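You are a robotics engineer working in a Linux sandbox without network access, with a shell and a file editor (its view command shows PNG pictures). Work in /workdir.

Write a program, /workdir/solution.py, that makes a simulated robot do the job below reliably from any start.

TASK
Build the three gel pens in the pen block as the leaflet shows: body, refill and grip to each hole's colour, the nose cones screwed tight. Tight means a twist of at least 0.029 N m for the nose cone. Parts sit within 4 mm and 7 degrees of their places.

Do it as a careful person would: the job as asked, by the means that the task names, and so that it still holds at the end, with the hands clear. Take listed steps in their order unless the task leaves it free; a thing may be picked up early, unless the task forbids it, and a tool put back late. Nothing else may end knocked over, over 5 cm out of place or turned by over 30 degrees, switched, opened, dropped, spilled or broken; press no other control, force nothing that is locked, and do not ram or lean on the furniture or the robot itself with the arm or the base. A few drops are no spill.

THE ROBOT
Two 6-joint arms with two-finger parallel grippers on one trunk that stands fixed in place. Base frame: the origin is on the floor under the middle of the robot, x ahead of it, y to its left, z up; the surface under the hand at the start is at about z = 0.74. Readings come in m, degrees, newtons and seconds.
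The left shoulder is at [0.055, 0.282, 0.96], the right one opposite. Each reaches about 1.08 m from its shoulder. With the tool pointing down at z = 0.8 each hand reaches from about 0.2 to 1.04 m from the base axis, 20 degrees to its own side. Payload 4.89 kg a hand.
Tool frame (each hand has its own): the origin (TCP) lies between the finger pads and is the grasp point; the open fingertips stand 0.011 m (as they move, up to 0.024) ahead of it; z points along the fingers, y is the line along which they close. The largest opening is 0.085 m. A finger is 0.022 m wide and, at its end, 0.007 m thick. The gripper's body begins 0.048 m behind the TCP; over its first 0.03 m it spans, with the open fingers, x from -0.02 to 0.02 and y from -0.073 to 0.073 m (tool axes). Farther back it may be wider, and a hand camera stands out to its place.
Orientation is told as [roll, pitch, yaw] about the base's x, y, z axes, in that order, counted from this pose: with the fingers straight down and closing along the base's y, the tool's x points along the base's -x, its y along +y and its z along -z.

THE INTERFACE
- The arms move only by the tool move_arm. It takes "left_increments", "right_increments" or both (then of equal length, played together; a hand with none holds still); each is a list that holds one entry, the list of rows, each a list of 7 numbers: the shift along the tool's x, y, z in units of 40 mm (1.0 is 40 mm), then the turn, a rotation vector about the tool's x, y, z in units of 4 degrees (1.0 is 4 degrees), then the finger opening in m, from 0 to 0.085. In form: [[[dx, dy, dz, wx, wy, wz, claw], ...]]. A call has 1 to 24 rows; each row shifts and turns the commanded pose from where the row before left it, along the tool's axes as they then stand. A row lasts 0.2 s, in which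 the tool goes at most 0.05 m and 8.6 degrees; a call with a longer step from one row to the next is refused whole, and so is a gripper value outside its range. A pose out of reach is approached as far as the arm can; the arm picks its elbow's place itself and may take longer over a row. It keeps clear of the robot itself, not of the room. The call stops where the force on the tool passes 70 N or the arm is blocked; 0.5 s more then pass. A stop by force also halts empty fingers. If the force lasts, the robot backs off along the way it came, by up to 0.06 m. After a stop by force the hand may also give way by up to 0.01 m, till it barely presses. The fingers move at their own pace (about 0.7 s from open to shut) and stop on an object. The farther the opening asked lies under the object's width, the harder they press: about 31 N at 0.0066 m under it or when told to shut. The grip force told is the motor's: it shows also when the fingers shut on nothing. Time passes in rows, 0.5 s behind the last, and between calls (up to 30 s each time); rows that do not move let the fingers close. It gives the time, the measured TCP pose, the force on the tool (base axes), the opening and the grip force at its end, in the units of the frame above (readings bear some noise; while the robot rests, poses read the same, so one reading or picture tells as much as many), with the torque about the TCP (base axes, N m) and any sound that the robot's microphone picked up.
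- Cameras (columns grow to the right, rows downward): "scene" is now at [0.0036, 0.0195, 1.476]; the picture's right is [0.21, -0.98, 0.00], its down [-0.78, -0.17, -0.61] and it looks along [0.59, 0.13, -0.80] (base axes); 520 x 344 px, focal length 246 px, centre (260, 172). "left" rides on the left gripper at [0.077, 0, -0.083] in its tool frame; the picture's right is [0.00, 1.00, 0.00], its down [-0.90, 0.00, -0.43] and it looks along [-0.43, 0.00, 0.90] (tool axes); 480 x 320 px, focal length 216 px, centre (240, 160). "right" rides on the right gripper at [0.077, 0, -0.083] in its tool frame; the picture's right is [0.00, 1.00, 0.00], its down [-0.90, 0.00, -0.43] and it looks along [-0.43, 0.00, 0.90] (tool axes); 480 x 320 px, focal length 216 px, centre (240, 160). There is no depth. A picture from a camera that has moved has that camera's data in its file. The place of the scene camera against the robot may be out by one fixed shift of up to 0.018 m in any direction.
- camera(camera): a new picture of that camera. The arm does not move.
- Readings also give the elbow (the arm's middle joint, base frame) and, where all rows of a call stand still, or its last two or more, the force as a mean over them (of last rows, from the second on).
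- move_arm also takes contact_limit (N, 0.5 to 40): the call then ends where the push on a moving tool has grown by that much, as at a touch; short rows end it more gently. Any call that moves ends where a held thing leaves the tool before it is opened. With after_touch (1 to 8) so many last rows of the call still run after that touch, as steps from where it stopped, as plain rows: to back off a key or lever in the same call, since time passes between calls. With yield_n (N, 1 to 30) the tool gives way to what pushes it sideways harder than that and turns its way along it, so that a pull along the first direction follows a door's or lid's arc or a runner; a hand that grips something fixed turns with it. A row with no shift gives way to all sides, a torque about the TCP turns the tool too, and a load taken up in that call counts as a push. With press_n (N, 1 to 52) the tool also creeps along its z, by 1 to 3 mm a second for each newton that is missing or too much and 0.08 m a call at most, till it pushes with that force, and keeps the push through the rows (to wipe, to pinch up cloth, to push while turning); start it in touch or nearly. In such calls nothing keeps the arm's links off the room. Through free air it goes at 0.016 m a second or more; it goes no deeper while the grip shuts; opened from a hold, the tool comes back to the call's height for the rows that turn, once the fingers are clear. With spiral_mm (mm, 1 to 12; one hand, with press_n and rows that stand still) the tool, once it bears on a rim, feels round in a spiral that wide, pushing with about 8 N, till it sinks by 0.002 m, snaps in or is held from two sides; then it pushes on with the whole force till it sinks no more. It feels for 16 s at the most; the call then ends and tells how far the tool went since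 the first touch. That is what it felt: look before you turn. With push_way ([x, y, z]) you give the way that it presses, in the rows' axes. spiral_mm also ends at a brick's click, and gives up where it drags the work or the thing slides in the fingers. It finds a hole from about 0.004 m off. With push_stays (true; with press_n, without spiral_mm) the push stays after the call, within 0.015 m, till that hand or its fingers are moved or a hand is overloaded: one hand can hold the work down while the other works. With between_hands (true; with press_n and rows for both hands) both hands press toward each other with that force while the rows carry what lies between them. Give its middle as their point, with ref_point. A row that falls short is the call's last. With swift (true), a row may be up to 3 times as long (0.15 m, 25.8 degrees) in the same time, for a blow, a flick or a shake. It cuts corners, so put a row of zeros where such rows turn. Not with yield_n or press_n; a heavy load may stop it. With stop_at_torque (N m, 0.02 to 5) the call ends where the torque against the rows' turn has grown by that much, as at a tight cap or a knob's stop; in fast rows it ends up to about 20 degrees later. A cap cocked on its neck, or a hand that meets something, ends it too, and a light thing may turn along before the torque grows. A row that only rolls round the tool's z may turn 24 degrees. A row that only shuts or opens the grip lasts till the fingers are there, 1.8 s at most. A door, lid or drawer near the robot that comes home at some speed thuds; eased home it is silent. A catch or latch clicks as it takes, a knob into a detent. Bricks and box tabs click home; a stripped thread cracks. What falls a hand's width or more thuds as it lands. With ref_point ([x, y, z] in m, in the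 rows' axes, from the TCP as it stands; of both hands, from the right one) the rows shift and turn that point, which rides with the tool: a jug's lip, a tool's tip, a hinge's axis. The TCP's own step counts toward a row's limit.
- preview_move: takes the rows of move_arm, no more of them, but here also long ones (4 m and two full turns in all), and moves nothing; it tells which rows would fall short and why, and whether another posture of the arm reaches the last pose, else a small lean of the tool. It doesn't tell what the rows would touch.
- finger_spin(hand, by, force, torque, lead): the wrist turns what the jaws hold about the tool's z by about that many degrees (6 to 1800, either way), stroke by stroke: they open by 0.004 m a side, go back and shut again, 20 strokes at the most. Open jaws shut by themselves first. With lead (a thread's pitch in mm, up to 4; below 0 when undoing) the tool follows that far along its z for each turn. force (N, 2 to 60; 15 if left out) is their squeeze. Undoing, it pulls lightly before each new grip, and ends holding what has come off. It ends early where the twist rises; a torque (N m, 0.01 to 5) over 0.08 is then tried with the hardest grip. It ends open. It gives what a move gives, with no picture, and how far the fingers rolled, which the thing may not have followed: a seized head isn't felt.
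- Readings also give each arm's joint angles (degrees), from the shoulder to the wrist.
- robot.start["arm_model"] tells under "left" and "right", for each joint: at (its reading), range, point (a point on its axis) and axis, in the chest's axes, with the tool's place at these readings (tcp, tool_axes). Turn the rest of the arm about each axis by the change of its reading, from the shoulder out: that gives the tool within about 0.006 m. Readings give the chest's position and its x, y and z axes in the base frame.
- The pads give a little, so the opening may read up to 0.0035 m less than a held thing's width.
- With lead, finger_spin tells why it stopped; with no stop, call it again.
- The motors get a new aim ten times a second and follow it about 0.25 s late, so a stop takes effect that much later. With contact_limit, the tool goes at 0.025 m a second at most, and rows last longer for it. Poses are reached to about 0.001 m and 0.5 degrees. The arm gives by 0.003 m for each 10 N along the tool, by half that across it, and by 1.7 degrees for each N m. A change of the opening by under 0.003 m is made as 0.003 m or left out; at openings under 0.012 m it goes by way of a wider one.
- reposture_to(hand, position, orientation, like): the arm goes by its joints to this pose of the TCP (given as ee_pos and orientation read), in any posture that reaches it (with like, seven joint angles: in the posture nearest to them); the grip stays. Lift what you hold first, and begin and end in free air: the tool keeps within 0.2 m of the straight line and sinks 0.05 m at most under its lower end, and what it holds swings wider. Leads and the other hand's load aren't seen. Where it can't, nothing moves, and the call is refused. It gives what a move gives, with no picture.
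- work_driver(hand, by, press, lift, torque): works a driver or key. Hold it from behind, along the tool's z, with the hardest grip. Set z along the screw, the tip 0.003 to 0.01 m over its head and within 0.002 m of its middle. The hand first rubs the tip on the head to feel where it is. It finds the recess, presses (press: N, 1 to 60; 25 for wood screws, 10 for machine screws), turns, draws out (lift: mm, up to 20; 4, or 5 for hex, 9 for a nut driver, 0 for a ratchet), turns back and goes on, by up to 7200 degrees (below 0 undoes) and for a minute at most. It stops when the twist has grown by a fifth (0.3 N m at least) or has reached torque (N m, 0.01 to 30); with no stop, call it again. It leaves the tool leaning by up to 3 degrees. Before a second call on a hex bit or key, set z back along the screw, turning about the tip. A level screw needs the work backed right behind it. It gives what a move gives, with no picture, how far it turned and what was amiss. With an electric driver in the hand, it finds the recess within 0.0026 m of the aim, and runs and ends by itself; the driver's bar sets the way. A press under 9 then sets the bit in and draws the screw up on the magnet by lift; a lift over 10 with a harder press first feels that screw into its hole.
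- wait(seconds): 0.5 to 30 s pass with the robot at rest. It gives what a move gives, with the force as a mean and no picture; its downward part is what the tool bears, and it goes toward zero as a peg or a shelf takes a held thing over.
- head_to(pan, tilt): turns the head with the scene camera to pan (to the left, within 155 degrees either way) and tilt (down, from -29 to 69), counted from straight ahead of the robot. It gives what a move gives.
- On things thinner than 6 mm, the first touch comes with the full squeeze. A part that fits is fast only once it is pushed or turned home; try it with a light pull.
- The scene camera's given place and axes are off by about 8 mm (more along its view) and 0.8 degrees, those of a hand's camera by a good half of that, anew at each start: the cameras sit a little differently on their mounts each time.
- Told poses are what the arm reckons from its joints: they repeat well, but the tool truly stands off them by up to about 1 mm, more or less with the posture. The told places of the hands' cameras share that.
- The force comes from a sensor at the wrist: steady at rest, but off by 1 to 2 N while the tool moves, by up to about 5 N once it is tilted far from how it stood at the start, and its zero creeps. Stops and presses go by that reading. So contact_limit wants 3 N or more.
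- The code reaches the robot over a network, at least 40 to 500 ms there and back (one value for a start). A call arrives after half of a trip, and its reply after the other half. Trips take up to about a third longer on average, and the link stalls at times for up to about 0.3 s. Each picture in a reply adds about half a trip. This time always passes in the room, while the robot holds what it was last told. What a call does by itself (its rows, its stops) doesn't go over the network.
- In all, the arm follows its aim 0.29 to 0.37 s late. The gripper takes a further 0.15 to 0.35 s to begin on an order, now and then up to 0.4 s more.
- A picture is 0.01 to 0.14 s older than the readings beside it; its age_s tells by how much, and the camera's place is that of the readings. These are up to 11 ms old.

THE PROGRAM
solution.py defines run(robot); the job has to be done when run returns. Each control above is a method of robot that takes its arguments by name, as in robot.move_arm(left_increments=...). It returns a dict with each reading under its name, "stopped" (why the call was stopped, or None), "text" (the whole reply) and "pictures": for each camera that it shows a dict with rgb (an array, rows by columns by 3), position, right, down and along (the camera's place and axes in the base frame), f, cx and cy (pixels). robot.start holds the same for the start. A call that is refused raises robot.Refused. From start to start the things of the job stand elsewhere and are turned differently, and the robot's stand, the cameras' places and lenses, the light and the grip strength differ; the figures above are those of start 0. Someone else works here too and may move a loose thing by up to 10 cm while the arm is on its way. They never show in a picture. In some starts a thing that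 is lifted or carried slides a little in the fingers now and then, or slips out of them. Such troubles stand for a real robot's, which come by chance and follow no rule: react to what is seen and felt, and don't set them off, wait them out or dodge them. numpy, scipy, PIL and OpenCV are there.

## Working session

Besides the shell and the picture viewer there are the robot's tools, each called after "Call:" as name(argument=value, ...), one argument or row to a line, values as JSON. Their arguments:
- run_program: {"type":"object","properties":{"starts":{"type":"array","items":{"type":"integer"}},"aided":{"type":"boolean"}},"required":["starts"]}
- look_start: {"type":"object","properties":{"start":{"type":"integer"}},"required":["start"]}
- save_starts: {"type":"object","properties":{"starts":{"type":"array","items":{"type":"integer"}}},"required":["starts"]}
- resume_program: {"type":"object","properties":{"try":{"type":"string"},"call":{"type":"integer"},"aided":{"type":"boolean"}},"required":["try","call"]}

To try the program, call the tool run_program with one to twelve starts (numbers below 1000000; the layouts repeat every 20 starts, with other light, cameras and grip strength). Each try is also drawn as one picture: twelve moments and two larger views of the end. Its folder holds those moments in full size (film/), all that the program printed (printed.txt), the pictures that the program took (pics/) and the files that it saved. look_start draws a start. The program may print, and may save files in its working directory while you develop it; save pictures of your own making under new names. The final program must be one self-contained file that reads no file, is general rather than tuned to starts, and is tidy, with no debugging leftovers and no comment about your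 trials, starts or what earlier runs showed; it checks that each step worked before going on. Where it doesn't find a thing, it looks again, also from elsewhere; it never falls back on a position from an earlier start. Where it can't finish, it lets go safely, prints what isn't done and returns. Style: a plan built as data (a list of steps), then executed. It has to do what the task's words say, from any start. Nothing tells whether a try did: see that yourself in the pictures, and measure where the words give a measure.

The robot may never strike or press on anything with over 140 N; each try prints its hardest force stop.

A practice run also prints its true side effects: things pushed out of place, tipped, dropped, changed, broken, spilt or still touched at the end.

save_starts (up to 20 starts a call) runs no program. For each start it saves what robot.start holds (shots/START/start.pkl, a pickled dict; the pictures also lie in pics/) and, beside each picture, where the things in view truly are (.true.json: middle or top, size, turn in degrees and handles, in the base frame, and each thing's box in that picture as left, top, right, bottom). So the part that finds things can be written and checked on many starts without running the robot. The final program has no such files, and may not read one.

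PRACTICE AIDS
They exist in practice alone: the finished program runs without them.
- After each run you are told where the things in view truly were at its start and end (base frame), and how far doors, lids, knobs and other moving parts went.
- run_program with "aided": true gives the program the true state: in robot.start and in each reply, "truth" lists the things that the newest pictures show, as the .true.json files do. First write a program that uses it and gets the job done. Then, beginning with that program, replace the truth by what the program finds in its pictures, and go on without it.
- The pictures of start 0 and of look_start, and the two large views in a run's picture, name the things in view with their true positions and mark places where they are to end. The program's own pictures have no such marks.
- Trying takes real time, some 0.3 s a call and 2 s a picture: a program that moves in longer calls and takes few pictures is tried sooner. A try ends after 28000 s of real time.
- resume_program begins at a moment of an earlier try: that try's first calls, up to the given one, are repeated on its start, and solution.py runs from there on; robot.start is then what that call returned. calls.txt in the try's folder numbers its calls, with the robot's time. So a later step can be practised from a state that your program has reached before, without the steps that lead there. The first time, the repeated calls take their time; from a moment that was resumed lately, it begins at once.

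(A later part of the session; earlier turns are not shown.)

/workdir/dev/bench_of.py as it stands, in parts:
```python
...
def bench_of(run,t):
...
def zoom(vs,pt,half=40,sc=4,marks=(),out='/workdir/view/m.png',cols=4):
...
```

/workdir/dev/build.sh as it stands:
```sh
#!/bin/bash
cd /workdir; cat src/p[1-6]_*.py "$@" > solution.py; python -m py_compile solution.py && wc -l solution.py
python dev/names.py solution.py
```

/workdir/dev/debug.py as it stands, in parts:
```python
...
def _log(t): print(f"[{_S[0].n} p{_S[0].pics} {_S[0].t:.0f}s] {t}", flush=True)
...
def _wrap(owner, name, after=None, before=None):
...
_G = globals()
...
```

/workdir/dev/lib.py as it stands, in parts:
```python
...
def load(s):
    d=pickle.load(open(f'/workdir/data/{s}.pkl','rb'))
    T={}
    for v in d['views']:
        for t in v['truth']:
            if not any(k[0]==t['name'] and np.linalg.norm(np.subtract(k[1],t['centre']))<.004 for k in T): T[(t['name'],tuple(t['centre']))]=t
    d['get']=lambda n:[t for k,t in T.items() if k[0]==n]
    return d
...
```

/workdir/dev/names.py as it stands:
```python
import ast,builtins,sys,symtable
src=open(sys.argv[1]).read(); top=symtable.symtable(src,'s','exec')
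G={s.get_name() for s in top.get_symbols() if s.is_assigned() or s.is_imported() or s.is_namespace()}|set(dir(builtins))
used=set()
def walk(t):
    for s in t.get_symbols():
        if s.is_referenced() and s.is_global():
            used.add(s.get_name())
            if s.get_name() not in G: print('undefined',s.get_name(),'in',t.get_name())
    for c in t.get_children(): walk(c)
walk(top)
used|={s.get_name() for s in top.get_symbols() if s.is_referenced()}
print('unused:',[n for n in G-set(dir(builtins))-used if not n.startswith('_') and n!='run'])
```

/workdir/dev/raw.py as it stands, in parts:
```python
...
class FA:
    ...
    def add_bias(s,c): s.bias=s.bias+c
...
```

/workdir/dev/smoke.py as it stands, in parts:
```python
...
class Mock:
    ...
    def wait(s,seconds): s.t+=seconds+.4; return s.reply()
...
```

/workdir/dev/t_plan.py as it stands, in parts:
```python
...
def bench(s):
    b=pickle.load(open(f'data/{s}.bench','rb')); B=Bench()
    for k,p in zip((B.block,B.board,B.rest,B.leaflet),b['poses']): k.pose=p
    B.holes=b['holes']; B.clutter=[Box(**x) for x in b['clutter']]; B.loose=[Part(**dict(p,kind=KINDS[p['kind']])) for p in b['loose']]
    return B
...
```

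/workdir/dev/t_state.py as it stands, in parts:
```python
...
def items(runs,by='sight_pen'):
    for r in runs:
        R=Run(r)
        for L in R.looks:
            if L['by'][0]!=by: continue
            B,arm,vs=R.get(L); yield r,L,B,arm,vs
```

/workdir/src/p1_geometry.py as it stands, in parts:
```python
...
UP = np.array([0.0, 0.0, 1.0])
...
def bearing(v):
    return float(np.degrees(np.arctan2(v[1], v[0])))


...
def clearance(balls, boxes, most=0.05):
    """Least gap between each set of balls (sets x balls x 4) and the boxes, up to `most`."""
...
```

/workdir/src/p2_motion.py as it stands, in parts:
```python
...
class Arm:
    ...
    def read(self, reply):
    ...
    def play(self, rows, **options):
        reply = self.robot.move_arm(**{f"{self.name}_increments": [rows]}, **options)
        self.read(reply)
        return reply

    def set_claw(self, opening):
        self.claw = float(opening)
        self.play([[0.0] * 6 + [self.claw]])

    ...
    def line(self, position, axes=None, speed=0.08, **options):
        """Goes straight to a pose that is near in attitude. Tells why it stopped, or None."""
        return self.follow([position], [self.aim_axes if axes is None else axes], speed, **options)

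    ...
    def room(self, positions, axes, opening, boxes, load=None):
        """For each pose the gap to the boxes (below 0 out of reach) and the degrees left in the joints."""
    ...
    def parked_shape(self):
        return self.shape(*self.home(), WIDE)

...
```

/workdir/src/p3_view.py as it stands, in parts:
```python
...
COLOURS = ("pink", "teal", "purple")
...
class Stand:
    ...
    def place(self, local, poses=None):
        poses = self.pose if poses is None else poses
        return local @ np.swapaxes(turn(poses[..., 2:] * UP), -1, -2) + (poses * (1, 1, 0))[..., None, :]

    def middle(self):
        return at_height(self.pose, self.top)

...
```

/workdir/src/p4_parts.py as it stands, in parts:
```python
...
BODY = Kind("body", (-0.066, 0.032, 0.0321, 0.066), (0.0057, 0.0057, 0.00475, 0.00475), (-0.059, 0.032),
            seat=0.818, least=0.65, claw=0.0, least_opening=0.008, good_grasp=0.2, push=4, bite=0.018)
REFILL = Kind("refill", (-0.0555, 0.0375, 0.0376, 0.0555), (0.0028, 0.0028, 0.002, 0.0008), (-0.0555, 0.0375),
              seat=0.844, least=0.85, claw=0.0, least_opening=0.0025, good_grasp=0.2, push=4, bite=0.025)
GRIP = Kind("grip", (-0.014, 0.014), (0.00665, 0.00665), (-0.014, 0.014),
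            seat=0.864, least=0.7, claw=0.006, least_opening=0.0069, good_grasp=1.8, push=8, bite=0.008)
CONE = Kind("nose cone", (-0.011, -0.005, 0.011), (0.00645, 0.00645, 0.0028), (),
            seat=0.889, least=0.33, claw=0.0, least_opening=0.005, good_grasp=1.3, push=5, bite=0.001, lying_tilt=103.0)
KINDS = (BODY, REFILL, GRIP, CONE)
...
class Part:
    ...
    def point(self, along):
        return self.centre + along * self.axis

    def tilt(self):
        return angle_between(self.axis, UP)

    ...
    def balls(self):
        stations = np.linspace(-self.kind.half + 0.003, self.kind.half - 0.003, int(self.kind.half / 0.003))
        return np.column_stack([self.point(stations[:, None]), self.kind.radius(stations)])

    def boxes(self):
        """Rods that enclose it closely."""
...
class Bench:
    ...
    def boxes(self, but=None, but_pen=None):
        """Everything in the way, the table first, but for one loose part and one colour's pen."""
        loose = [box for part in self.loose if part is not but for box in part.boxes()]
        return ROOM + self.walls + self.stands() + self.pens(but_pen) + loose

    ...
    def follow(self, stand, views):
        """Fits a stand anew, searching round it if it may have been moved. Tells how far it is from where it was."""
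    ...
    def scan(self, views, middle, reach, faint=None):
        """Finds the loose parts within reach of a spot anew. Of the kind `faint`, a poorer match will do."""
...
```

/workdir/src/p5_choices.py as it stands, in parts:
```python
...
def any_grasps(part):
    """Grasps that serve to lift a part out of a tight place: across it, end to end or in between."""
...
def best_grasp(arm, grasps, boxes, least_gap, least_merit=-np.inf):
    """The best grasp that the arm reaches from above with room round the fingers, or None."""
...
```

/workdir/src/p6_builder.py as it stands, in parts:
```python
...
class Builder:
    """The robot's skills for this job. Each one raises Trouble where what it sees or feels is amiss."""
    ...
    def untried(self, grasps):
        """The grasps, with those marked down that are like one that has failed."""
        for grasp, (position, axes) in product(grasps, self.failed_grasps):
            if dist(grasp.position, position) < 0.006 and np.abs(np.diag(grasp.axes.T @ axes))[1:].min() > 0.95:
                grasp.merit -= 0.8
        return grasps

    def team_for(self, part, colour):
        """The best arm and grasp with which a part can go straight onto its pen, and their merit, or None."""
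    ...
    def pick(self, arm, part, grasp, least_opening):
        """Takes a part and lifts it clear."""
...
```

```bash
cd /workdir && grep -n "def \|^class \|^[A-Z_, ]* = " src/p4_parts.py src/p3_view.py; sed -n '/^class Arm/,/def room/p' src/p2_motion.py
```

```text
src/p4_parts.py:6:class Kind:
src/p4_parts.py:21:    def radius(self, along):
src/p4_parts.py:25:    def half(self):
src/p4_parts.py:29:    def is_long(self):
src/p4_parts.py:33:BODY = Kind("body", (-0.066, 0.032, 0.0321, 0.066), (0.0057, 0.0057, 0.00475, 0.00475), (-0.059, 0.032),
src/p4_parts.py:35:REFILL = Kind("refill", (-0.0555, 0.0375, 0.0376, 0.0555), (0.0028, 0.0028, 0.002, 0.0008), (-0.0555, 0.0375),
src/p4_parts.py:37:GRIP = Kind("grip", (-0.014, 0.014), (0.00665, 0.00665), (-0.014, 0.014),
src/p4_parts.py:39:CONE = Kind("nose cone", (-0.011, -0.005, 0.011), (0.00645, 0.00645, 0.0028), (),
src/p4_parts.py:41:KINDS = (BODY, REFILL, GRIP, CONE)
src/p4_parts.py:42:THREAD_DEPTH = 0.003
src/p4_parts.py:43:TIP = replace(REFILL, name="refill's tip", stations=(-0.006, 0.006), radii=(0.0016, 0.001), dyed=(), seat=0.893)
src/p4_parts.py:47:class Part:
src/p4_parts.py:55:    def point(self, along):
src/p4_parts.py:58:    def tilt(self):
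src/p4_parts.py:61:    def lies_flat(self):
src/p4_parts.py:65:    def moved(self, position, axes):
src/p4_parts.py:68:    def pose(self):
src/p4_parts.py:71:    def mirrored(self):
src/p4_parts.py:75:    def balls(self):
src/p4_parts.py:79:    def boxes(self):
src/p4_parts.py:89:def outline(kind):
src/p4_parts.py:102:def likeness(kind, colour, views, poses, margin, blockers):
src/p4_parts.py:140:def ground_height(points, plates):
src/p4_parts.py:148:def gap_below(kind, poses, plates):
src/p4_parts.py:156:def rested(kind, poses, tilt, plates):
src/p4_parts.py:164:def fit_part(guess, views, blockers, settle=lambda poses: poses, cost=lambda poses: 0):
src/p4_parts.py:175:def staying(pose, shift=(0.004, 0.004, 0.0004), sway=(0.08, 0.08, 0.006)):
src/p4_parts.py:177:    def cost(poses):
src/p4_parts.py:182:def find_near(kind, colour, spot, views, blockers, plates, props):
src/p4_parts.py:184:    def best_starts(tilts, count):
src/p4_parts.py:199:    def hovering(poses):
src/p4_parts.py:214:def fit_held(part, pads, views, blockers):
src/p4_parts.py:223:    def cost(tries):
src/p4_parts.py:233:def tip_likeness(refill, views, blockers):
src/p4_parts.py:250:def right_way_round(part, views, blockers):
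src/p4_parts.py:258:def dye_along(part, stations, views, blockers):
src/p4_parts.py:271:def slid(part, views, blockers):
src/p4_parts.py:280:def upright_likeness(part, views, blockers):
src/p4_parts.py:286:def peaks(evidence, views, middle, reach, plates, clutter, count):
src/p4_parts.py:305:ROOM = [slab((-1, -2, 0), (2, 2, TABLE)),                       # the table
src/p4_parts.py:310:def find_walls(view):
src/p4_parts.py:312:    def end(spots):
src/p4_parts.py:323:class Bench:
src/p4_parts.py:326:    def __init__(self):
src/p4_parts.py:334:    def seat(self, kind, colour):
src/p4_parts.py:339:    def pens(self, but=None):
src/p4_parts.py:343:    def stands(self):
src/p4_parts.py:347:    def plates(self):
src/p4_parts.py:350:    def blockers(self):
src/p4_parts.py:353:    def boxes(self, but=None, but_pen=None):
src/p4_parts.py:358:    def lay_out(self, view):
src/p4_parts.py:386:    def follow(self, stand, views):
src/p4_parts.py:400:    def homes(self, kind):
src/p4_parts.py:410:    def shows(self, kind, colour, views, blockers):
src/p4_parts.py:422:    def refill_inverted(self, colour, views, blockers):
src/p4_parts.py:427:    def grip_rise(self, colour, views, blockers):
src/p4_parts.py:434:    def missing(self, kind):
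src/p4_parts.py:442:    def forget(self, part):
src/p4_parts.py:445:    def scan(self, views, middle, reach, faint=None):
src/p4_parts.py:447:        def taken():
src/p4_parts.py:450:        def keep(fits):
src/p3_view.py:5:COLOURS = ("pink", "teal", "purple")
src/p3_view.py:6:HUES = {"pink": (22, 22, 0.22), "purple": (66, 22, 0.22), "teal": (176, 24, 0.25),
src/p3_view.py:8:MAT_TINT = np.array([-0.09, -0.08])
src/p3_view.py:11:def sample(image, pixels):
src/p3_view.py:19:def blur(image, sigma):
src/p3_view.py:23:def ramp(value, low, high):
src/p3_view.py:27:def lattice(xs, ys, z):
src/p3_view.py:31:def circle(count):
src/p3_view.py:36:class Eye:
src/p3_view.py:39:    def __init__(self, name, arm=None):
src/p3_view.py:43:class View:
src/p3_view.py:46:    def __init__(self, picture, eye, robot_boxes=()):
src/p3_view.py:72:    def settle(self, lens=None):
src/p3_view.py:78:    def project(self, points):
src/p3_view.py:82:    def at(self, name, points):
src/p3_view.py:85:    def cover(self, boxes, margin=0):
src/p3_view.py:94:    def mark_odd(self, plates, clutter):
src/p3_view.py:117:BLOCK_TOP, RING_RADIUS, HOLE_PITCH = 0.7811, 0.01763, 0.055
src/p3_view.py:118:PLATE_TOP, ROW_PITCH = 0.75, 0.045
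src/p3_view.py:119:ROW = np.array([-ROW_PITCH, 0, ROW_PITCH])
src/p3_view.py:120:LEAFLET_LEAN, LEAFLET_HALF = np.array([0.134, 0, 0.265]), 0.21
src/p3_view.py:123:class Stand:
src/p3_view.py:129:    def __init__(self):
src/p3_view.py:134:    def local_boxes(self):
src/p3_view.py:137:    def boxes(self):
src/p3_view.py:140:    def place(self, local, poses=None):
src/p3_view.py:144:    def middle(self):
src/p3_view.py:147:    def cues(self, margin):
src/p3_view.py:151:    def score(self, views, poses, margin):
src/p3_view.py:170:    def search(self, views, middle, reach):
src/p3_view.py:189:    def refined(self, views, pose):
src/p3_view.py:198:def dot_cue(name, spots, margin, radius, drop):
src/p3_view.py:206:class Block(Stand):
src/p3_view.py:212:    def cues(self, margin):
src/p3_view.py:217:    def marks(self, hole):
src/p3_view.py:222:    def holes(self, views):
src/p3_view.py:229:    def offset(self, view):
src/p3_view.py:238:    def fit_rings(self, views, calibrate=False):
src/p3_view.py:247:        def pixels(view, x):
src/p3_view.py:251:        def misfit(x):
src/p3_view.py:284:class Board(Stand):
src/p3_view.py:289:    def local_boxes(self):
src/p3_view.py:296:    def cues(self, margin):
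src/p3_view.py:303:class Rest(Stand):
src/p3_view.py:309:    def local_boxes(self):
src/p3_view.py:313:    def cues(self, margin):
src/p3_view.py:320:class Leaflet(Stand):
src/p3_view.py:325:    def local_boxes(self):
src/p3_view.py:331:    def cues(self, margin):
class Arm:
    """One arm: its readings, its commanded pose and its moves.

    Poses are kept in the frame of the work; `bias` is what this arm's readings are off by."""

    def __init__(self, robot, name):
        start = robot.start
        self.robot, self.name = robot, name
        self.side = 1 if name == "left" else -1
        self.chain = Chain(start["arm_model"][name], np.array(start["chest position"]), np.array(start["chest axes"]))
        self.bias = np.zeros(3)
        self.load, self.least_opening = None, 0.0
        self.read(start)
        self.aim, self.aim_axes, self.claw = self.position, self.axes, min(self.opening, WIDE)

    def read(self, reply):
        def value(key):
            return np.array(reply[f"{self.name}_{key}"], float)
        roll, pitch, yaw = value("orientation")
        self.position, self.axes = value("ee_pos") - self.bias, attitude(yaw, pitch, roll)
        self.opening, self.squeeze = float(value("opening")), float(value("grasp_force"))
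        self.force, self.moment = value("ft_force"), value("moment")
        self.q = np.radians(value("joint angles"))[self.chain.used]

    def is_empty(self):
        """Whether the fingers have closed too far for their load; a soft one may give, but still pushes back."""
        return self.opening < self.least_opening and (self.claw == 0 or self.squeeze < 3)

    def add_bias(self, change):
        self.bias, self.position, self.aim = self.bias + change, self.position - change, self.aim - change

    def rest_here(self, reply):
        """Takes the measured pose as the commanded one."""
        self.read(reply)
        self.aim, self.aim_axes = self.position, self.axes

    def play(self, rows, **options):
        reply = self.robot.move_arm(**{f"{self.name}_increments": [rows]}, **options)
        self.read(reply)
        return reply

    def set_claw(self, opening):
        self.claw = float(opening)
        self.play([[0.0] * 6 + [self.claw]])

    def follow(self, positions, axes, speed=0.22, **options):
        """Goes through the poses in straight lines. Tells why it stopped, or None."""
        rows, at, at_axes = [], self.aim, self.aim_axes
        for position, goal_axes in zip(positions, axes):
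            spin = turn_of(at_axes.T @ goal_axes)
            count = int(max(dist(position, at) / (0.2 * speed), np.linalg.norm(spin) / np.radians(8.4))) + 1
            for done in range(count):
                shift = (at_axes @ turn(spin * done / count)).T @ (position - at) / count
                rows.append([*map(float, shift / 0.04), *map(float, np.degrees(spin) / count / 4), self.claw])
            at, at_axes = position, goal_axes
        for first in range(0, len(rows), 24):
            reply = self.play(rows[first:first + 24], **options)
            self.rest_here(reply)
            if reply["stopped"] or OUT_OF_REACH in reply["text"]:
                return reply["stopped"] or OUT_OF_REACH
        share = 0 if "contact_limit" in options else 0.5
        self.aim = at + share * (self.position - at)
        self.aim_axes = at_axes @ turn(share * turn_of(at_axes.T @ self.axes))
        return None

    def line(self, position, axes=None, speed=0.08, **options):
        """Goes straight to a pose that is near in attitude. Tells why it stopped, or None."""
        return self.follow([position], [self.aim_axes if axes is None else axes], speed, **options)

    def leg(self, start, goal):
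        """Poses on a straight line; the hand turns the way that its joints allow."""
        q = self.chain.inverse(np.array([start[0], goal[0]]), np.array([start[1], goal[1]]))[0]
        rough = self.chain.forward(np.linspace(q[0], q[1], 9))[1]
        swing = np.linalg.norm(turn_of(rough[:-1].transpose(0, 2, 1) @ rough[1:]), axis=1).sum()
        share = np.linspace(0, 1, int(max(dist(start[0], goal[0]) / 0.025, swing / np.radians(6.4))) + 4)[1:, None]
        share = (share + share ** 2 * (3 - 2 * share)) / 2
        axes = self.chain.forward(q[0] + share * (q[1] - q[0]))[1]
        axes = axes @ turn(share * turn_of(axes[-1].T @ goal[1]))
        return start[0] + share * (goal[0] - start[0]), axes

    def shape(self, position=None, axes=None, opening=None):
        """The whole arm as boxes."""
        if position is None:
            position, axes, opening = self.position, self.axes, self.opening
        q = self.chain.inverse(position[None], axes[None])[0]
        return ([box.moved(position, axes) for box, _ in hand_shape(opening)]
                + [rod(a[0], b[0], radius) for a, b, radius in self.chain.links(q)])

    def room(self, positions, axes, opening, boxes, load=None):
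```

```bash
cd /workdir && cat dev/raw.py; sed -n 284,302p src/p3_view.py; sed -n 33,88p src/p4_parts.py; sed -n 182,213p src/p4_parts.py; sed -n 323,357p src/p4_parts.py; sed -n 386,399p src/p4_parts.py; sed -n 434,490p src/p4_parts.py; sed -n 36,42p src/p3_view.py
```

```text
exec(open('/workdir/dev/replay.py').read())
CAM=np.column_stack([[0,1,0],unit([-0.9,0,-0.43]),unit([-0.43,0,0.9])])
class FA:
    def __init__(s): s.bias=np.zeros(3)
    def add_bias(s,c): s.bias=s.bias+c
def raw_views(run,cam):
    eye=Eye(cam,FA()); out={}
    for f in sorted(glob.glob(f'/workdir/runs/{run}/pics/*_{cam}.png'),key=lambda f:int(os.path.basename(f).split('_')[0])):
        def make(f=f):
            d=json.load(open(f[:-4]+'.json')); d['rgb']=np.array(Image.open(f).convert('RGB'))
            ax=np.column_stack([d['right'],d['down'],d['along']])@CAM.T; p=np.array(d['position'])-ax@CAMERA_AT
            sh=[b.moved(p,ax) for b,_ in hand_shape(.085)]
            v=View(d,eye,sh[1:2]+sh[4:]); v.rgb=d['rgb']; return v
        out[int(os.path.basename(f).split('_')[0])]=make
    out[0](); return eye,out
class Board(Stand):
    name, half = "parts board", (0.075, 0.0675)
    pegs = np.vstack([lattice(ROW, (-0.048,), 0.762), lattice(ROW, (0.0,), 0.767)])
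    sockets = lattice(ROW, (0.049,), 0.753)

    def local_boxes(self):
        boxes = super().local_boxes() + [slab((-0.0685, 0.036, PLATE_TOP), (0.0685, 0.062, 0.78))]
        for peg in self.pegs:
            boxes += [rod(at_height(peg, PLATE_TOP), at_height(peg, PLATE_TOP + 0.002), 0.0064),
                      rod(at_height(peg, PLATE_TOP), peg - 0.003 * UP, 0.0046)]
        return boxes

    def cues(self, margin):
        xs = np.linspace(-0.06, 0.06, 8)
        return [dot_cue("light", self.pegs * (1, 1, 0) + 0.756 * UP, margin, 0.006, 0.002),
                ("light", lattice(xs, (0.04, 0.058), 0.78), lattice(xs, (0.015, -0.024), PLATE_TOP), 1.0),
                ("mat", lattice(xs, (0.062 + margin,), 0.78), lattice(xs, (0.062 - margin,), 0.78), 0.5)]


BODY = Kind("body", (-0.066, 0.032, 0.0321, 0.066), (0.0057, 0.0057, 0.00475, 0.00475), (-0.059, 0.032),
            seat=0.818, least=0.65, claw=0.0, least_opening=0.008, good_grasp=0.2, push=4, bite=0.018)
REFILL = Kind("refill", (-0.0555, 0.0375, 0.0376, 0.0555), (0.0028, 0.0028, 0.002, 0.0008), (-0.0555, 0.0375),
              seat=0.844, least=0.85, claw=0.0, least_opening=0.0025, good_grasp=0.2, push=4, bite=0.025)
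GRIP = Kind("grip", (-0.014, 0.014), (0.00665, 0.00665), (-0.014, 0.014),
            seat=0.864, least=0.7, claw=0.006, least_opening=0.0069, good_grasp=1.8, push=8, bite=0.008)
CONE = Kind("nose cone", (-0.011, -0.005, 0.011), (0.00645, 0.00645, 0.0028), (),
            seat=0.889, least=0.33, claw=0.0, least_opening=0.005, good_grasp=1.3, push=5, bite=0.001, lying_tilt=103.0)
KINDS = (BODY, REFILL, GRIP, CONE)
THREAD_DEPTH = 0.003
TIP = replace(REFILL, name="refill's tip", stations=(-0.006, 0.006), radii=(0.0016, 0.001), dyed=(), seat=0.893)


@dataclass
class Part:
    kind: Kind
    colour: str
    centre: np.ndarray
    axis: np.ndarray
    score: float = 0.0
    leaning: bool = False

    def point(self, along):
        return self.centre + along * self.axis

    def tilt(self):
        return angle_between(self.axis, UP)

    def lies_flat(self):
        """Whether it is a body or a refill that lies elsewhere than in a cradle."""
        return self.kind.is_long and 45 < self.tilt() < 135 and abs(self.centre[2] - Rest.cradles[0, 2]) > 0.003

    def moved(self, position, axes):
        return replace(self, centre=position + axes @ self.centre, axis=axes @ self.axis)

    def pose(self):
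        return np.concatenate([self.centre, self.axis])

    def mirrored(self):
        """The part that has its coloured stretch in the same place, and its plain end the other way."""
        return replace(self, centre=self.point(sum(self.kind.dyed)), axis=-self.axis)

    def balls(self):
        stations = np.linspace(-self.kind.half + 0.003, self.kind.half - 0.003, int(self.kind.half / 0.003))
        return np.column_stack([self.point(stations[:, None]), self.kind.radius(stations)])

    def boxes(self):
        """Rods that enclose it closely."""
        kind, frame = self.kind, frame_along(self.axis)
        if kind is CONE:
            return [rod(self.point(-0.0065), self.point(-0.0035), 0.0066),
                    rod(self.point(0), self.point(0.008), 0.0045)]
        radius = max(kind.radii)
        return [Box(self.centre, frame, np.array([0, 0, kind.half - radius / 2]), radius)]


def find_near(kind, colour, spot, views, blockers, plates, props):
    """The best match for a part near a spot: lying, standing or, if that matches clearly better, leaning on a prop."""
    def best_starts(tilts, count):
        if kind.is_long:
            poses = np.array([[*(spot + step * way), *way]
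                              for step in np.linspace(-0.04, 0.04, 9) for way in circle(72)])
        else:
            steps = np.arange(-2, 3) * 0.003
            poses = np.array([[*point, *way]
                              for point in lattice(spot[0] + steps, spot[1] + steps, 0) for way in circle(12)])
        poses = np.vstack([rested(kind, poses[::1 if tilt else 12], tilt, plates) for tilt in tilts])
        scores = likeness(kind, colour, views, poses, 0.002, blockers)
        for _ in range(count):
            best = poses[np.argmax(scores)]
            scores[poses[:, 3:] @ best[3:] > 0.8] = -1
            yield Part(kind, colour, best[:3], best[3:])

    def hovering(poses):
        return kind.least * (0.14 + 0.35 * np.tanh(np.abs(gap_below(kind, poses, plates)) / 0.002) ** 2)

    fits = [fit_part(start, views, blockers, lambda poses: rested(kind, poses, start.tilt(), plates))
            for start in best_starts((90,) if kind.is_long else (kind.lying_tilt, 0), 2 if kind is GRIP else 3)]
    best = max(fits, key=lambda part: part.score)
    starts = []
    if best.score > kind.least / 2 and clearance(best.balls()[None], props)[0] < 0.004:
        starts += [best] + list(() if kind.is_long else best_starts((65, 135), 2))
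    if kind.is_long and best.score < 1.2 * kind.least and min(box.distance(spot) for box in props) < kind.half:
        starts += best_starts((30, 45, 60, 75), 2)
    fits += [replace(fit_part(start, views, blockers, cost=hovering), leaning=True) for start in starts]
    return max(fits, key=lambda part: part.score)


class Bench:
    """The stands, the loose parts, the pens as far as they are built, and what else is in the way."""

    def __init__(self):
        self.block, self.board, self.rest, self.leaflet = Block(), Board(), Rest(), Leaflet()
        self.holes = {}
        self.loose = []
        self.built = {colour: [] for colour in COLOURS}
        self.walls, self.clutter = [], []
        self.bare = np.zeros((0, 3))

    def seat(self, kind, colour):
        """The part as it sits in the finished pen."""
        hole = self.block.place(self.block.spots)[self.holes[colour]]
        return Part(kind, colour if kind.dyed else None, at_height(hole, kind.seat), UP)

    def pens(self, but=None):
        return [box for colour in COLOURS if colour != but for kind in self.built[colour]
                for box in self.seat(kind, colour).boxes()]

    def stands(self):
        stands = self.block, self.board, self.rest, self.leaflet
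        return [box for stand in stands for box in stand.boxes()] + self.clutter

    def plates(self):
        return [stand.boxes()[0] for stand in (self.board, self.rest, self.block)]

    def blockers(self):
        return self.plates() + [self.board.boxes()[1], self.leaflet.boxes()[0]]

    def boxes(self, but=None, but_pen=None):
        """Everything in the way, the table first, but for one loose part and one colour's pen."""
        loose = [box for part in self.loose if part is not but for box in part.boxes()]
        return ROOM + self.walls + self.stands() + self.pens(but_pen) + loose

    def follow(self, stand, views):
        """Fits a stand anew, searching round it if it may have been moved. Tells how far it is from where it was."""
        before = stand.pose
        pose, score = stand.refined(views, before)
        if score < stand.sure or flat_dist(pose, before) > 0.003 or not stand.seen_close:
            nearby = pose, score + 0.05 + 0.1 * stand.seen_close
            pose, score = max(nearby, stand.search(views, before, 0.12), key=lambda fit: fit[1])
        stand.found = score > stand.least
        if stand.found:
            stand.pose, stand.seen_close = pose, True
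            if stand is self.block:
                stand.fit_rings(views)
        return flat_dist(stand.pose, before) + 0.08 * abs(stand.pose[2] - before[2])

    def missing(self, kind):
        """The colours of this kind that are neither in a pen nor known to lie anywhere; None for a nose cone."""
        known = [part.colour for part in self.loose if part.kind is kind]
        wanted = [colour for colour in COLOURS if kind not in self.built[colour]]
        if kind.dyed:
            return [colour for colour in wanted if colour not in known]
        return [None] * (len(wanted) - len(known))

    def forget(self, part):
        self.loose = [other for other in self.loose if other is not part]

    def scan(self, views, middle, reach, faint=None):
        """Finds the loose parts within reach of a spot anew. Of the kind `faint`, a poorer match will do."""
        def taken():
            return [box for part in self.loose for box in part.boxes()] + self.pens()

        def keep(fits):
            for part in sorted(fits, key=lambda part: -part.score):
                solid = taken() + self.leaflet.boxes() + self.clutter
                by_the_rings = self.block.boxes()[0].distance(part.centre) < 0.012
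                doubtful = by_the_rings and (part.leaning or not part.kind.is_long)
                least = part.kind.least * (1.25 if doubtful else 1) * (0.82 if part.kind is faint else 1)
                if (part.score > least and part.colour in self.missing(part.kind)
                        and clearance(part.balls()[None], solid)[0] > -0.004):
                    either_way = part.kind.is_long and part.tilt() > 15
                    self.loose.append(right_way_round(part, views, blockers) if either_way else part)

        self.loose = [part for part in self.loose if flat_dist(part.centre, middle) > reach]
        blockers, plates = self.blockers(), self.plates()
        fixtures = self.board.boxes()[1:] + self.rest.boxes()[1:] + self.leaflet.boxes() + self.clutter
        for kind in KINDS:
            homes = np.array([pose for pose in self.homes(kind) if flat_dist(pose, middle) < reach + 0.005])
            for colour in self.missing(kind) if len(homes) else ():
                pose = homes[np.argmax(likeness(kind, colour, views, homes, 0.0025, blockers))]
                keep([fit_part(Part(kind, colour, pose[:3], pose[3:]), views, blockers, cost=staying(pose))])
            for colour in dict.fromkeys(self.missing(kind)):
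                masks = fixtures + taken() + self.block.marks(self.holes.get(colour))
                for view in views if kind is CONE else ():
                    view.mark_odd(plates, masks)
                spots = peaks(colour or "odd", views, middle, reach + 0.012, plates, masks, 2 if colour else 6)
                props = self.stands() + taken()
                keep([find_near(kind, colour, spot, views, blockers, plates, props) for spot in spots])
class Eye:
    """A camera: how it is off on its mount, and what grey looks like in it."""

    def __init__(self, name, arm=None):
        self.name, self.arm, self.lens, self.grey = name, arm, np.zeros(6), None
```

```bash
cd /workdir && grep -n -A32 "^def fingertip" src/p1_geometry.py; grep -n "PAD_\|^WIDE" src/p1_geometry.py | head; sed -n '/def room/,/def home/p' src/p2_motion.py; ls shots | head -30
```

```text
161:def fingertip(opening):
162-    """How far the fingertips stand ahead of the TCP; they swing on a link."""
163-    return float(np.sqrt(0.0575 ** 2 - (opening / 2 - 0.0057) ** 2) - 0.033)
164-
165-
166-def hand_shape(opening):
167-    """The gripper in tool axes, as pairs of a box and the room to leave round it."""
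168-    gap, tip = opening / 2, fingertip(opening)
169-    shape = [(rod((0, 0, -0.098), (0, 0, -0.15), 0.04), 0.008),
170-             (slab((-0.021, -0.04, -0.1), (0.021, 0.04, -0.048), 0.008), 0.005),
171-             (slab(CAMERA_AT + (-0.02, -0.017, -0.03), CAMERA_AT + (0.026, 0.017, 0.007), 0.006), 0.006),
172-             (rod((0.03, 0, -0.11), CAMERA_AT + (0, 0, -0.015), 0.008), 0.006)]
173-    for side in (-1, 1):
174-        knuckle = (0, side * (gap + 0.025), tip - 0.051)
175-        elbow = (0, side * (0.055 + 0.18 * gap), -0.064 - 0.5 * gap)
176-        shape += [(slab((-0.011, side * gap, tip - PAD_LENGTH), (0.011, side * (gap + 0.0075), tip)), 0.0),
177-                  (slab((-0.011, side * gap, tip - 0.05), (0.011, side * (gap + 0.0135), tip - 0.009)), 0.0005),
178-                  (slab((-0.0195, side * gap, tip - 0.066), (0.0195, side * (gap + 0.016), tip - 0.049), 0.004), 0.002)]
179-        for a, b, width in ((knuckle, (0, side * (gap + 0.009), tip - 0.022), 0.005), (knuckle, elbow, 0.013),
180-                            (elbow, (0, side * 0.03, -0.083), 0.008),
181-                            ((0, side * (gap + 0.007), tip - 0.058), (0, side * 0.013, -0.077), 0.013)):
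182-            link = rod(a, b, 0.007)
183-            shape.append((replace(link, half=link.half + (0, width, 0)), 0.003))
184-    return shape
185-
186-
187-def hand_balls(opening):
188-    return np.vstack([box.balls(0.008 if room < 0.002 else 0.014) + (0, 0, 0, room)
189-                      for box, room in hand_shape(opening)])
190-
191-
192-class Chain:
193-    """Forward and inverse kinematics of one arm, for many poses at once."""
154:PAD_HALF_WIDTH = 0.011
155:PAD_LENGTH = 0.0375
158:WIDE = 0.085
176:        shape += [(slab((-0.011, side * gap, tip - PAD_LENGTH), (0.011, side * (gap + 0.0075), tip)), 0.0),
    def room(self, positions, axes, opening, boxes, load=None):
        """For each pose the gap to the boxes (below 0 out of reach) and the degrees left in the joints."""
        q, spare = self.chain.inverse(positions, axes)
        gaps = np.full(len(q), -1.0)
        local = hand_balls(opening)
        if load is not None:
            local = np.vstack([local, load.balls()])
        for chunk in np.array_split(np.flatnonzero(spare > -3), len(q) // 200 + 1):
            if not len(chunk):
                continue
            centres = [positions[chunk, None] + local[:, :3] @ axes[chunk].transpose(0, 2, 1)]
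            radii = [local[:, 3]]
            for a, b, radius in self.chain.links(q[chunk]):
                share = np.linspace(0, 1, int(dist(a[0], b[0]) / 0.04) + 2)[:, None]
                centres.append(a[:, None] + share * (b - a)[:, None])
                radii.append(np.full(len(share), radius + 0.015))
            centres = np.concatenate(centres, 1)
            radii = np.broadcast_to(np.concatenate(radii)[:, None], (*centres.shape[:2], 1))
            gaps[chunk] = clearance(np.concatenate([centres, radii], 2), boxes)
        return gaps, spare

    def home(self):
0
1
10
11
12
13
14
15
16
17
18
19
2
3
4
5
6
7
8
9
```

```bash
cd /workdir && export OMP_NUM_THREADS=1 OPENBLAS_NUM_THREADS=1 && head -30 dev/replay.py; cat > dev/t_141.py <<'E'
exec(open('/workdir/dev/bench_of.py').read())
import pickle,time
t0=time.time()
B,MK=bench_of('036_start141',(0.545,0.144,0))
print('holes',B.holes,'block',B.block.pose,time.time()-t0)
for c in COLOURS: B.built[c]=[BODY,REFILL,GRIP]
B.built['pink'].append(CONE)
vs=[MK[k]() for k in (619,621,625,628,630,633)]
B.follow(B.board,vs); B.follow(B.board,vs); print('board',B.board.pose)
for m in ((0.562,-0.132,0.755),(0.537,-0.024,0.755)):
    B.scan(vs,np.array(m),0.04)
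for p in B.loose: print(p.kind.name,p.centre,p.axis,p.tilt(),bearing(p.axis),p.score,p.leaning)
print(B.board.place(B.board.pegs))
st=dict(lens={'left':MK[[k for k in MK if os.path.exists(f'/workdir/runs/036_start141/pics/{k:03d}_left.png')][0]]().eye.lens,'right':vs[0].eye.lens},bias=vs[0].eye.arm.bias,holes=B.holes,
  poses={n:getattr(B,n).pose for n in ('block','board','rest','leaflet')},loose=[(p.centre,p.axis,p.score,p.leaning) for p in B.loose])
print(st); pickle.dump(st,open('/tmp/st141.pkl','wb'))
zoom(vs,(0.562,-0.132,0.755),half=36,sc=5,marks=[p.point(s) for p in B.loose for s in(-0.011,0.011)],out='/tmp/m.png',cols=3)
zoom(vs,(0.537,-0.024,0.755),half=36,sc=5,marks=[p.point(s) for p in B.loose for s in(-0.011,0.011)],out='/tmp/m2.png',cols=3)
a,b=Image.open('/tmp/m.png'),Image.open('/tmp/m2.png'); W=Image.new('RGB',(a.width,a.height*2)); W.paste(a); W.paste(b,(0,a.height)); W.save('/tmp/m.png')
E
timeout 500 python3 dev/t_141.py
```

```text
import sys; sys.path.insert(0,'/workdir/dev'); from lib import *
import json,os,types
from PIL import Image
G=src(1,2,3,4,5,6); globals().update({k:v for k,v in G.items() if not k.startswith('__')})
np.set_printoptions(precision=1,suppress=True,linewidth=200)
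NAME={'body':'gel pen body','refill':'gel refill','grip':'pen grip','nose cone':'nose cone'}
def de(o):
    if isinstance(o,dict):
        if '__k' in o: return KINDS[o['__k']]
        if '__c' in o:
            x=G[o['__c']].__new__(G[o['__c']]); x.__dict__.update({k:de(v) for k,v in o.items() if k!='__c'}); return x
        return {k:de(v) for k,v in o.items()}
    if isinstance(o,(list,tuple)): return type(o)(de(x) for x in o)
    return o
class Run:
    def __init__(s,name):
        s.name=name; s.dir=f'/workdir/runs/{name}'; s.looks=pickle.load(open(s.dir+'/looks.pkl','rb'))
        s.files=sorted(glob.glob(s.dir+'/pics/*.png'),key=lambda f:int(os.path.basename(f).split('_')[0]))
    def pic(s,n):
        f=s.files[n+2]; d=json.load(open(f[:-4]+'.json')); d['rgb']=np.array(Image.open(f).convert('RGB')); return d
    def get(s,L):
        B=Builder.__new__(Builder); B.bench=de(L['bench']); B.left,B.right=de(L['arms']); arm=getattr(B,L['arm']); eye=de(L['eye']); eye.arm=arm; B.eyes={arm:eye}; vs=[]
        for n,p,a,o,t in L['views']:
            arm.position,arm.axes,arm.opening=p,a,o; pic=s.pic(n); v=B.view(arm,pic); v.rgb=pic['rgb']; v.truth=t; vs.append(v)
        return B,arm,vs
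def truths(vs,name):
    o={}
    for v in vs:
        for t in v.truth:
            if t['name']==name: o[tuple(t['centre'])]=t
holes {'purple': 0, 'teal': 1, 'pink': 2} block [0.5445 0.1446 0.9642] 4.572186231613159
board [ 0.5438 -0.0834  4.7686]
nose cone [ 0.5622 -0.1306  0.7552] [-0.1928 -0.9551 -0.225 ] 103.0 -101.41453175273423 0.5431916494391129 False
nose cone [ 0.5425 -0.0148  0.7552] [ 0.7036  0.6741 -0.225 ] 103.0 43.77216820810943 0.40038226145529365 False
[[ 0.4934 -0.0411  0.762 ]
 [ 0.4959 -0.0861  0.762 ]
 [ 0.4984 -0.131   0.762 ]
 [ 0.5413 -0.0384  0.767 ]
 [ 0.5438 -0.0834  0.767 ]
 [ 0.5463 -0.1283  0.767 ]]
{'lens': {'left': array([ 0.0038,  0.0016, -0.0025, -0.0012, -0.0055, -0.0054]), 'right': array([-0.0014, -0.0004, -0.001 , -0.0061, -0.0006, -0.0041])}, 'bias': array([-0.0001, -0.0008, -0.0002]), 'holes': {'purple': 0, 'teal': 1, 'pink': 2}, 'poses': {'block': array([0.5445, 0.1446, 0.9642]), 'board': array([ 0.5438, -0.0834,  4.7686]), 'rest': array([0.5464, 0.4116, 5.187 ]), 'leaflet': array([ 0.6743,  0.1247, -0.0566])}, 'loose': [(array([ 0.5622, -0.1306,  0.7552]), array([-0.1928, -0.9551, -0.225 ]), 0.5431916494391129, False), (array([ 0.5425, -0.0148,  0.7552]), array([ 0.7036,  0.6741, -0.225 ]), 0.40038226145529365, False)]}
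```

View /tmp/m.png

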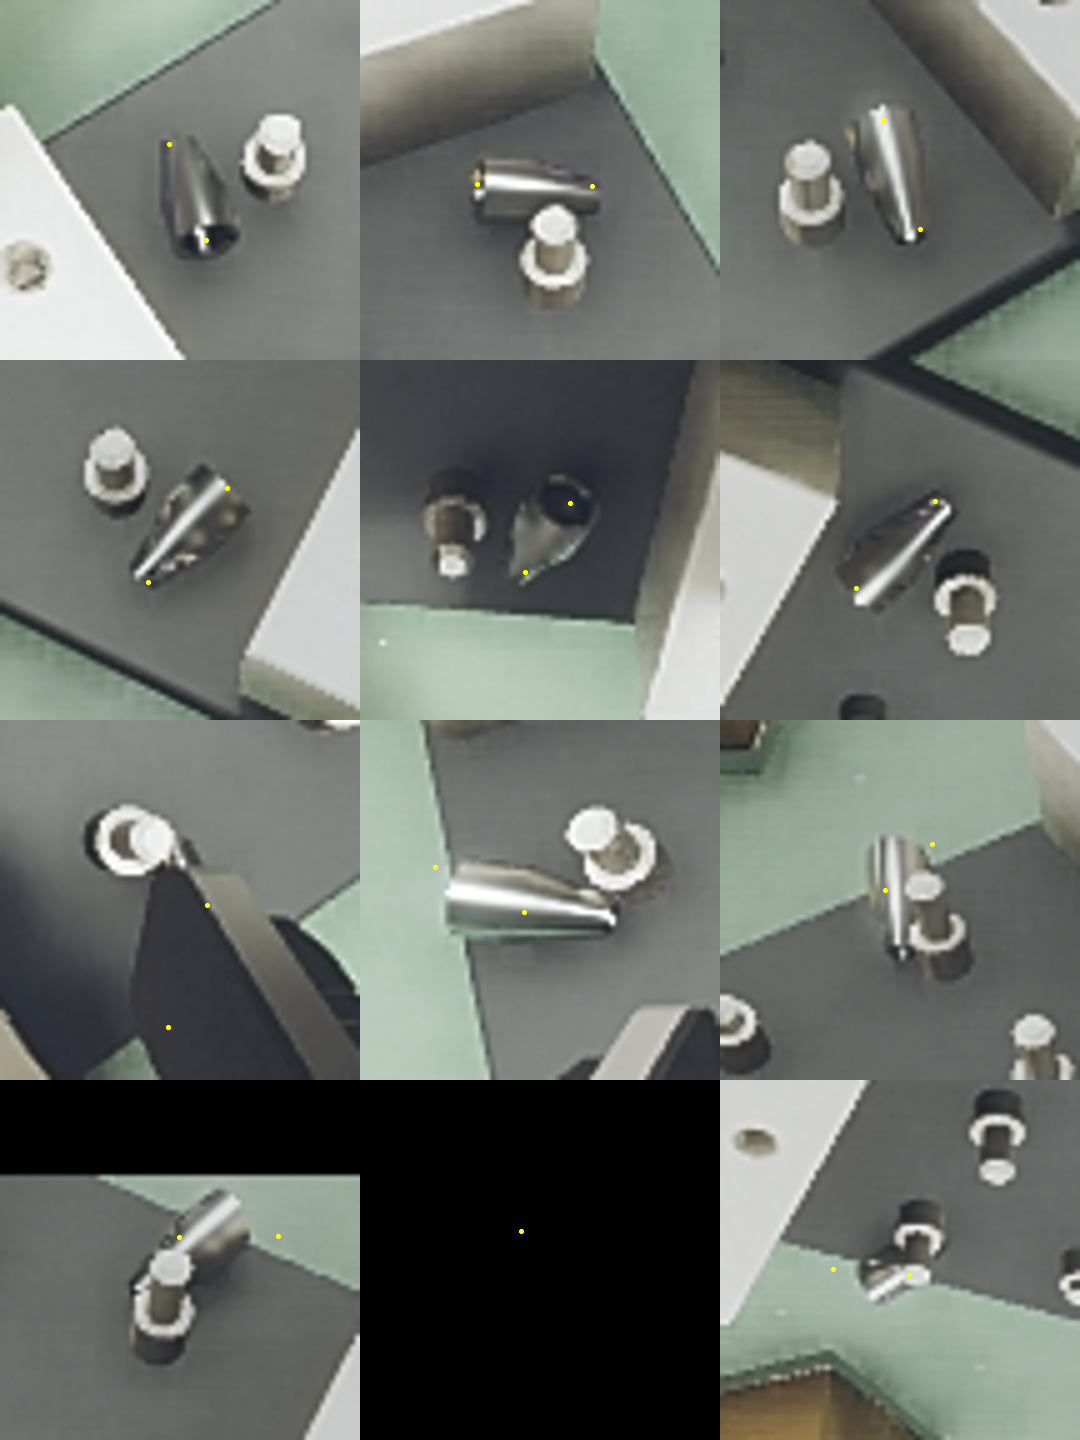

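```bash
cd /workdir && export OMP_NUM_THREADS=1 OPENBLAS_NUM_THREADS=1 && cat > dev/t_141b.py <<'E'
exec(open('/workdir/dev/bench_of.py').read())
import pickle,time
B,MK=bench_of('036_start141',(0.545,0.144,0))
for c in COLOURS: B.built[c]=[BODY,REFILL,GRIP]
B.built['pink'].append(CONE)
class R: start=pickle.load(open('/workdir/shots/1/start.pkl','rb'))
BU=Builder(R); BU.bench=B
def show(p,label):
    print(label,p.centre,'tilt',round(p.tilt()),'hd',round(bearing(p.axis)),round(p.score,2),p.leaning, 'clear',clearance(p.balls()[None],B.boxes(p)[1:]))
    t=BU.team_for(p,'teal'); 
    if t: g=t[1]; print('  team',t[0].name,t[2],g.position,'z',g.axes[:,2],'y',g.axes[:,1],g.opening,'gap',t[0].room(g.position[None],g.axes[None],g.opening,B.boxes(p))[0])
    g=best_grasp(BU.right,BU.untried(any_grasps(p)),B.boxes(p)+BU.left.parked_shape(),-0.002)
    if g: print('  any',g.merit,g.position,'z',g.axes[:,2],'y',g.axes[:,1],g.opening,'gap',BU.right.room(g.position[None],g.axes[None],g.opening,B.boxes(p))[0],'load',g.load.centre,g.load.axis)
for ks in ((619,621,625,628,630,633),(651,653,655,657,659),(661,664,666,668,671,673),(675,677,679,682,684),(686,688,691,693,695,697,700),(710,712,714,716,718,720),(729,731,733,736,739,742)):
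    vs=[MK[k]() for k in ks]
    if ks[0]==651: B.board.pose=np.array([0.33,-0.12,5.2])
    B.follow(B.board,vs); B.follow(B.board,vs); print(ks,'board',B.board.pose)
    B.loose=[]; B.scan(vs,B.board.middle(),0.1)
    for p in B.loose: show(p,p.kind.name)
E
timeout 560 python3 dev/t_141b.py
```

```text
(619, 621, 625, 628, 630, 633) board [ 0.5438 -0.0834  4.7686]
nose cone [ 0.5622 -0.1305  0.7552] tilt 103 hd -102 0.54 False clear [-0.0001]
  any 2.2876889805644294 [ 0.5544 -0.1287  0.7774] z [ 0.  0. -1.] y [0.2128 0.9771 0.    ] 0.033 gap [0.0039] load [-0.008  -0.0001  0.0222] [-0.     -0.9744  0.225 ]
nose cone [ 0.5367 -0.0272  0.7552] tilt 103 hd -93 0.34 False clear [-0.0037]
  team right 0.7345822147971858 [ 0.5366 -0.0295  0.7785] z [ 0.0313  0.6813 -0.7314] y [ 0.9989 -0.046   0.    ] 0.022 gap [0.0017]
  any 2.5970465315720594 [ 0.5371 -0.0193  0.7766] z [ 0.  0. -1.] y [-0.9989  0.046   0.    ] 0.022 gap [0.0023] load [0.0079 0.     0.0214] [ 0.9744 -0.      0.225 ]
(651, 653, 655, 657, 659) board [ 0.3105 -0.1065  5.7384]
nose cone [ 0.3635 -0.1203  0.7552] tilt 103 hd -43 0.52 False clear [-0.0001]
  any 2.160096099274957 [ 0.3607 -0.1232  0.7754] z [ 0.  0. -1.] y [ 0.7331 -0.6801  0.    ] 0.033 gap [0.0019] load [0.004  0.0001 0.0202] [0.     0.9744 0.225 ]
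nose cone [ 0.1947 -0.1753  0.7452] tilt 103 hd -92 0.35 False clear [0.0036]
  any 1.4074842457501342 [ 0.2047 -0.1755  0.767 ] z [-0.2586  0.0098 -0.9659] y [ 0.0378  0.9993 -0.    ] 0.033 gap [0.0015] load [ 0.004  -0.0001  0.0237] [-0.0582 -0.9744  0.2173]
(661, 664, 666, 668, 671, 673) board [ 0.3108 -0.1075  5.7397]
nose cone [ 0.3626 -0.1199  0.7552] tilt 103 hd -41 0.58 False clear [-0.0001]
  any 2.4876889805644296 [ 0.3599 -0.1228  0.7774] z [ 0.  0. -1.] y [ 0.7547 -0.6561  0.    ] 0.033 gap [0.0039] load [0.004  0.0001 0.0222] [0.     0.9744 0.225 ]
nose cone [ 0.1949 -0.203   0.7452] tilt 103 hd -86 0.36 False clear [0.003]
  any 1.4074842815129212 [ 0.2049 -0.2022  0.767 ] z [-0.2583 -0.0164 -0.9659] y [-0.0633  0.998   0.    ] 0.033 gap [0.0015] load [ 0.004  -0.0001  0.0237] [-0.0582 -0.9744  0.2173]
(675, 677, 679, 682, 684) board [ 0.3101 -0.1081  5.7396]
nose cone [ 0.3623 -0.1203  0.7552] tilt 103 hd -42 0.56 False clear [-0.0001]
  any 2.4876889805644296 [ 0.3595 -0.1232  0.7774] z [ 0.  0. -1.] y [-0.7399  0.6727  0.    ] 0.033 gap [0.0036] load [-0.004  -0.0001  0.0222] [-0.     -0.9744  0.225 ]
nose cone [ 0.1951 -0.1938  0.7452] tilt 103 hd -88 0.36 False clear [0.0035]
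  any 1.4074842815129212 [ 0.2051 -0.1935  0.767 ] z [-0.2587 -0.0068 -0.9659] y [-0.0265  0.9996  0.    ] 0.033 gap [0.0015] load [ 0.004  -0.0001  0.0237] [-0.0582 -0.9744  0.2173]
(686, 688, 691, 693, 695, 697, 700) board [ 0.3101 -0.1075  5.7251]
nose cone [ 0.3622 -0.1203  0.7552] tilt 103 hd -41 0.52 False clear [-0.0001]
  any 2.4079438943874285 [ 0.3595 -0.1233  0.7774] z [ 0.  0. -1.] y [-0.7571  0.6533  0.    ] 0.033 gap [0.0039] load [-0.004  -0.0001  0.0222] [-0.     -0.9744  0.225 ]
nose cone [ 0.1945 -0.1663  0.7452] tilt 103 hd 87 0.38 False clear [0.0026]
  any 1.4074842457501342 [ 0.2045 -0.167   0.767 ] z [-0.2584  0.0141 -0.9659] y [0.0543 0.9985 0.    ] 0.033 gap [0.0015] load [0.004  0.0001 0.0237] [-0.0582  0.9744  0.2173]
(710, 712, 714, 716, 718, 720) board [ 0.3103 -0.1071  5.7268]
nose cone [ 0.3629 -0.1203  0.7552] tilt 103 hd -38 0.49 False clear [-0.0001]
  any 2.3600960992749567 [ 0.3629 -0.1203  0.7754] z [ 0.  0. -1.] y [-0.7841  0.6206  0.    ] 0.033 gap [0.0015] load [ 0.     -0.0001  0.0202] [-0.     -0.9744  0.225 ]
nose cone [ 0.1949 -0.1982  0.7452] tilt 103 hd 86 0.38 False clear [0.0029]
  any 1.4074842457501342 [ 0.2049 -0.1991  0.767 ] z [-0.258   0.02   -0.9659] y [-0.0772 -0.997   0.    ] 0.033 gap [0.0012] load [-0.004  -0.0001  0.0237] [ 0.0582 -0.9744  0.2173]
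(729, 731, 733, 736, 739, 742) board [ 0.3103 -0.1071  5.7268]
```

```bash
cd /workdir && export OMP_NUM_THREADS=1 OPENBLAS_NUM_THREADS=1 && cat > dev/mk141.py <<'E'
exec(open('/workdir/dev/bench_of.py').read())
import pickle,base64,zlib
B,MK=bench_of('036_start141',(0.545,0.144,0))
for c in COLOURS: B.built[c]=[BODY,REFILL,GRIP]
B.built['pink'].append(CONE)
vs=[MK[k]() for k in (619,621,625,628,630,633)]
B.follow(B.board,vs); B.follow(B.board,vs); B.loose=[]; B.scan(vs,B.board.middle(),0.1)
def ser(o):
    if isinstance(o, Kind): return {'__k': KINDS.index(o)}
    if isinstance(o, (list, tuple)): return type(o)(ser(x) for x in o)
    if isinstance(o, dict): return {k: ser(v) for k, v in o.items()}
    if isinstance(o, (Bench, Stand, Part, Box, Eye)):
        return {'__c': type(o).__name__, **{k: ser(v) for k, v in vars(o).items() if k not in ('robot', 'arm')}}
    return o
lv=MK[[k for k in MK if os.path.exists(f'/workdir/runs/036_start141/pics/{k:03d}_left.png')][0]]()
st=dict(bench=ser(B),eyes=ser([lv.eye,vs[0].eye]),bias=vs[0].eye.arm.bias,arm_model=pickle.load(open('/workdir/shots/1/start.pkl','rb'))['arm_model'])
open('/workdir/dev/st141.py','w').write('''
import base64 as _b, zlib as _z
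_ST = _pk.loads(_z.decompress(_b.b64decode(%r)))
def _de(o):
    if isinstance(o,dict):
        if '__k' in o: return KINDS[o['__k']]
        if '__c' in o:
            x=_G[o['__c']].__new__(_G[o['__c']]); x.__dict__.update({k:_de(v) for k,v in o.items() if k!='__c'}); return x
        return {k:_de(v) for k,v in o.items()}
    if isinstance(o,(list,tuple)): return type(o)(_de(x) for x in o)
    return o
def _builder(robot):
    if 'arm_model' not in robot.start: print('no arm model'); robot.start['arm_model']=_ST['arm_model']
    b=Builder(robot); b.bench=_de(_ST['bench']); b.right.add_bias(_ST['bias'])
    for arm,e in zip((b.left,b.right),_de(_ST['eyes'])): e.arm=arm; b.eyes[arm]=e
    return b
''' % base64.b64encode(zlib.compress(pickle.dumps(st))))
E
python3 dev/mk141.py && cat > dev/x141.py <<'E'
_wrap(Arm, 'play', lambda o, a, rows, **k: f"    {a.name} {a.position*1000} op {a.opening*1000:.1f} sq {a.squeeze} F {a.force*10} M {a.moment*1000} n{len(rows)}")
def _run(robot):
    b=_builder(robot); arm=b.right
    part=min(b.bench.loose,key=lambda p:p.centre[1])
    grasp=best_grasp(arm,any_grasps(part),b.bench.boxes(part)+b.left.parked_shape(),-0.002)
    b.pick(arm,part,grasp,0.003)
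    for _ in range(3):
        arm.play([[0.0]*6+[arm.claw]]*2)
    for _ in range(2):
        arm.read(robot.wait(seconds=0.5)); _log(f"wait F {arm.force*10} M {arm.moment*1000}")
    robot.camera(camera='right')
    arm.line(grasp.position+0.001*UP,speed=0.02,contact_limit=4); arm.load=None
    arm.set_claw(grasp.opening); arm.line(arm.aim+0.04*UP,speed=0.04)
    for _ in range(3):
        arm.play([[0.0]*6+[arm.claw]]*2)
    for _ in range(2):
        arm.read(robot.wait(seconds=0.5)); _log(f"wait F {arm.force*10} M {arm.moment*1000}")
    robot.camera(camera='right')
E
dev/build.sh dev/debug.py dev/st141.py dev/x141.py | tail -3
```

```text
2287 solution.py
unused: []
```

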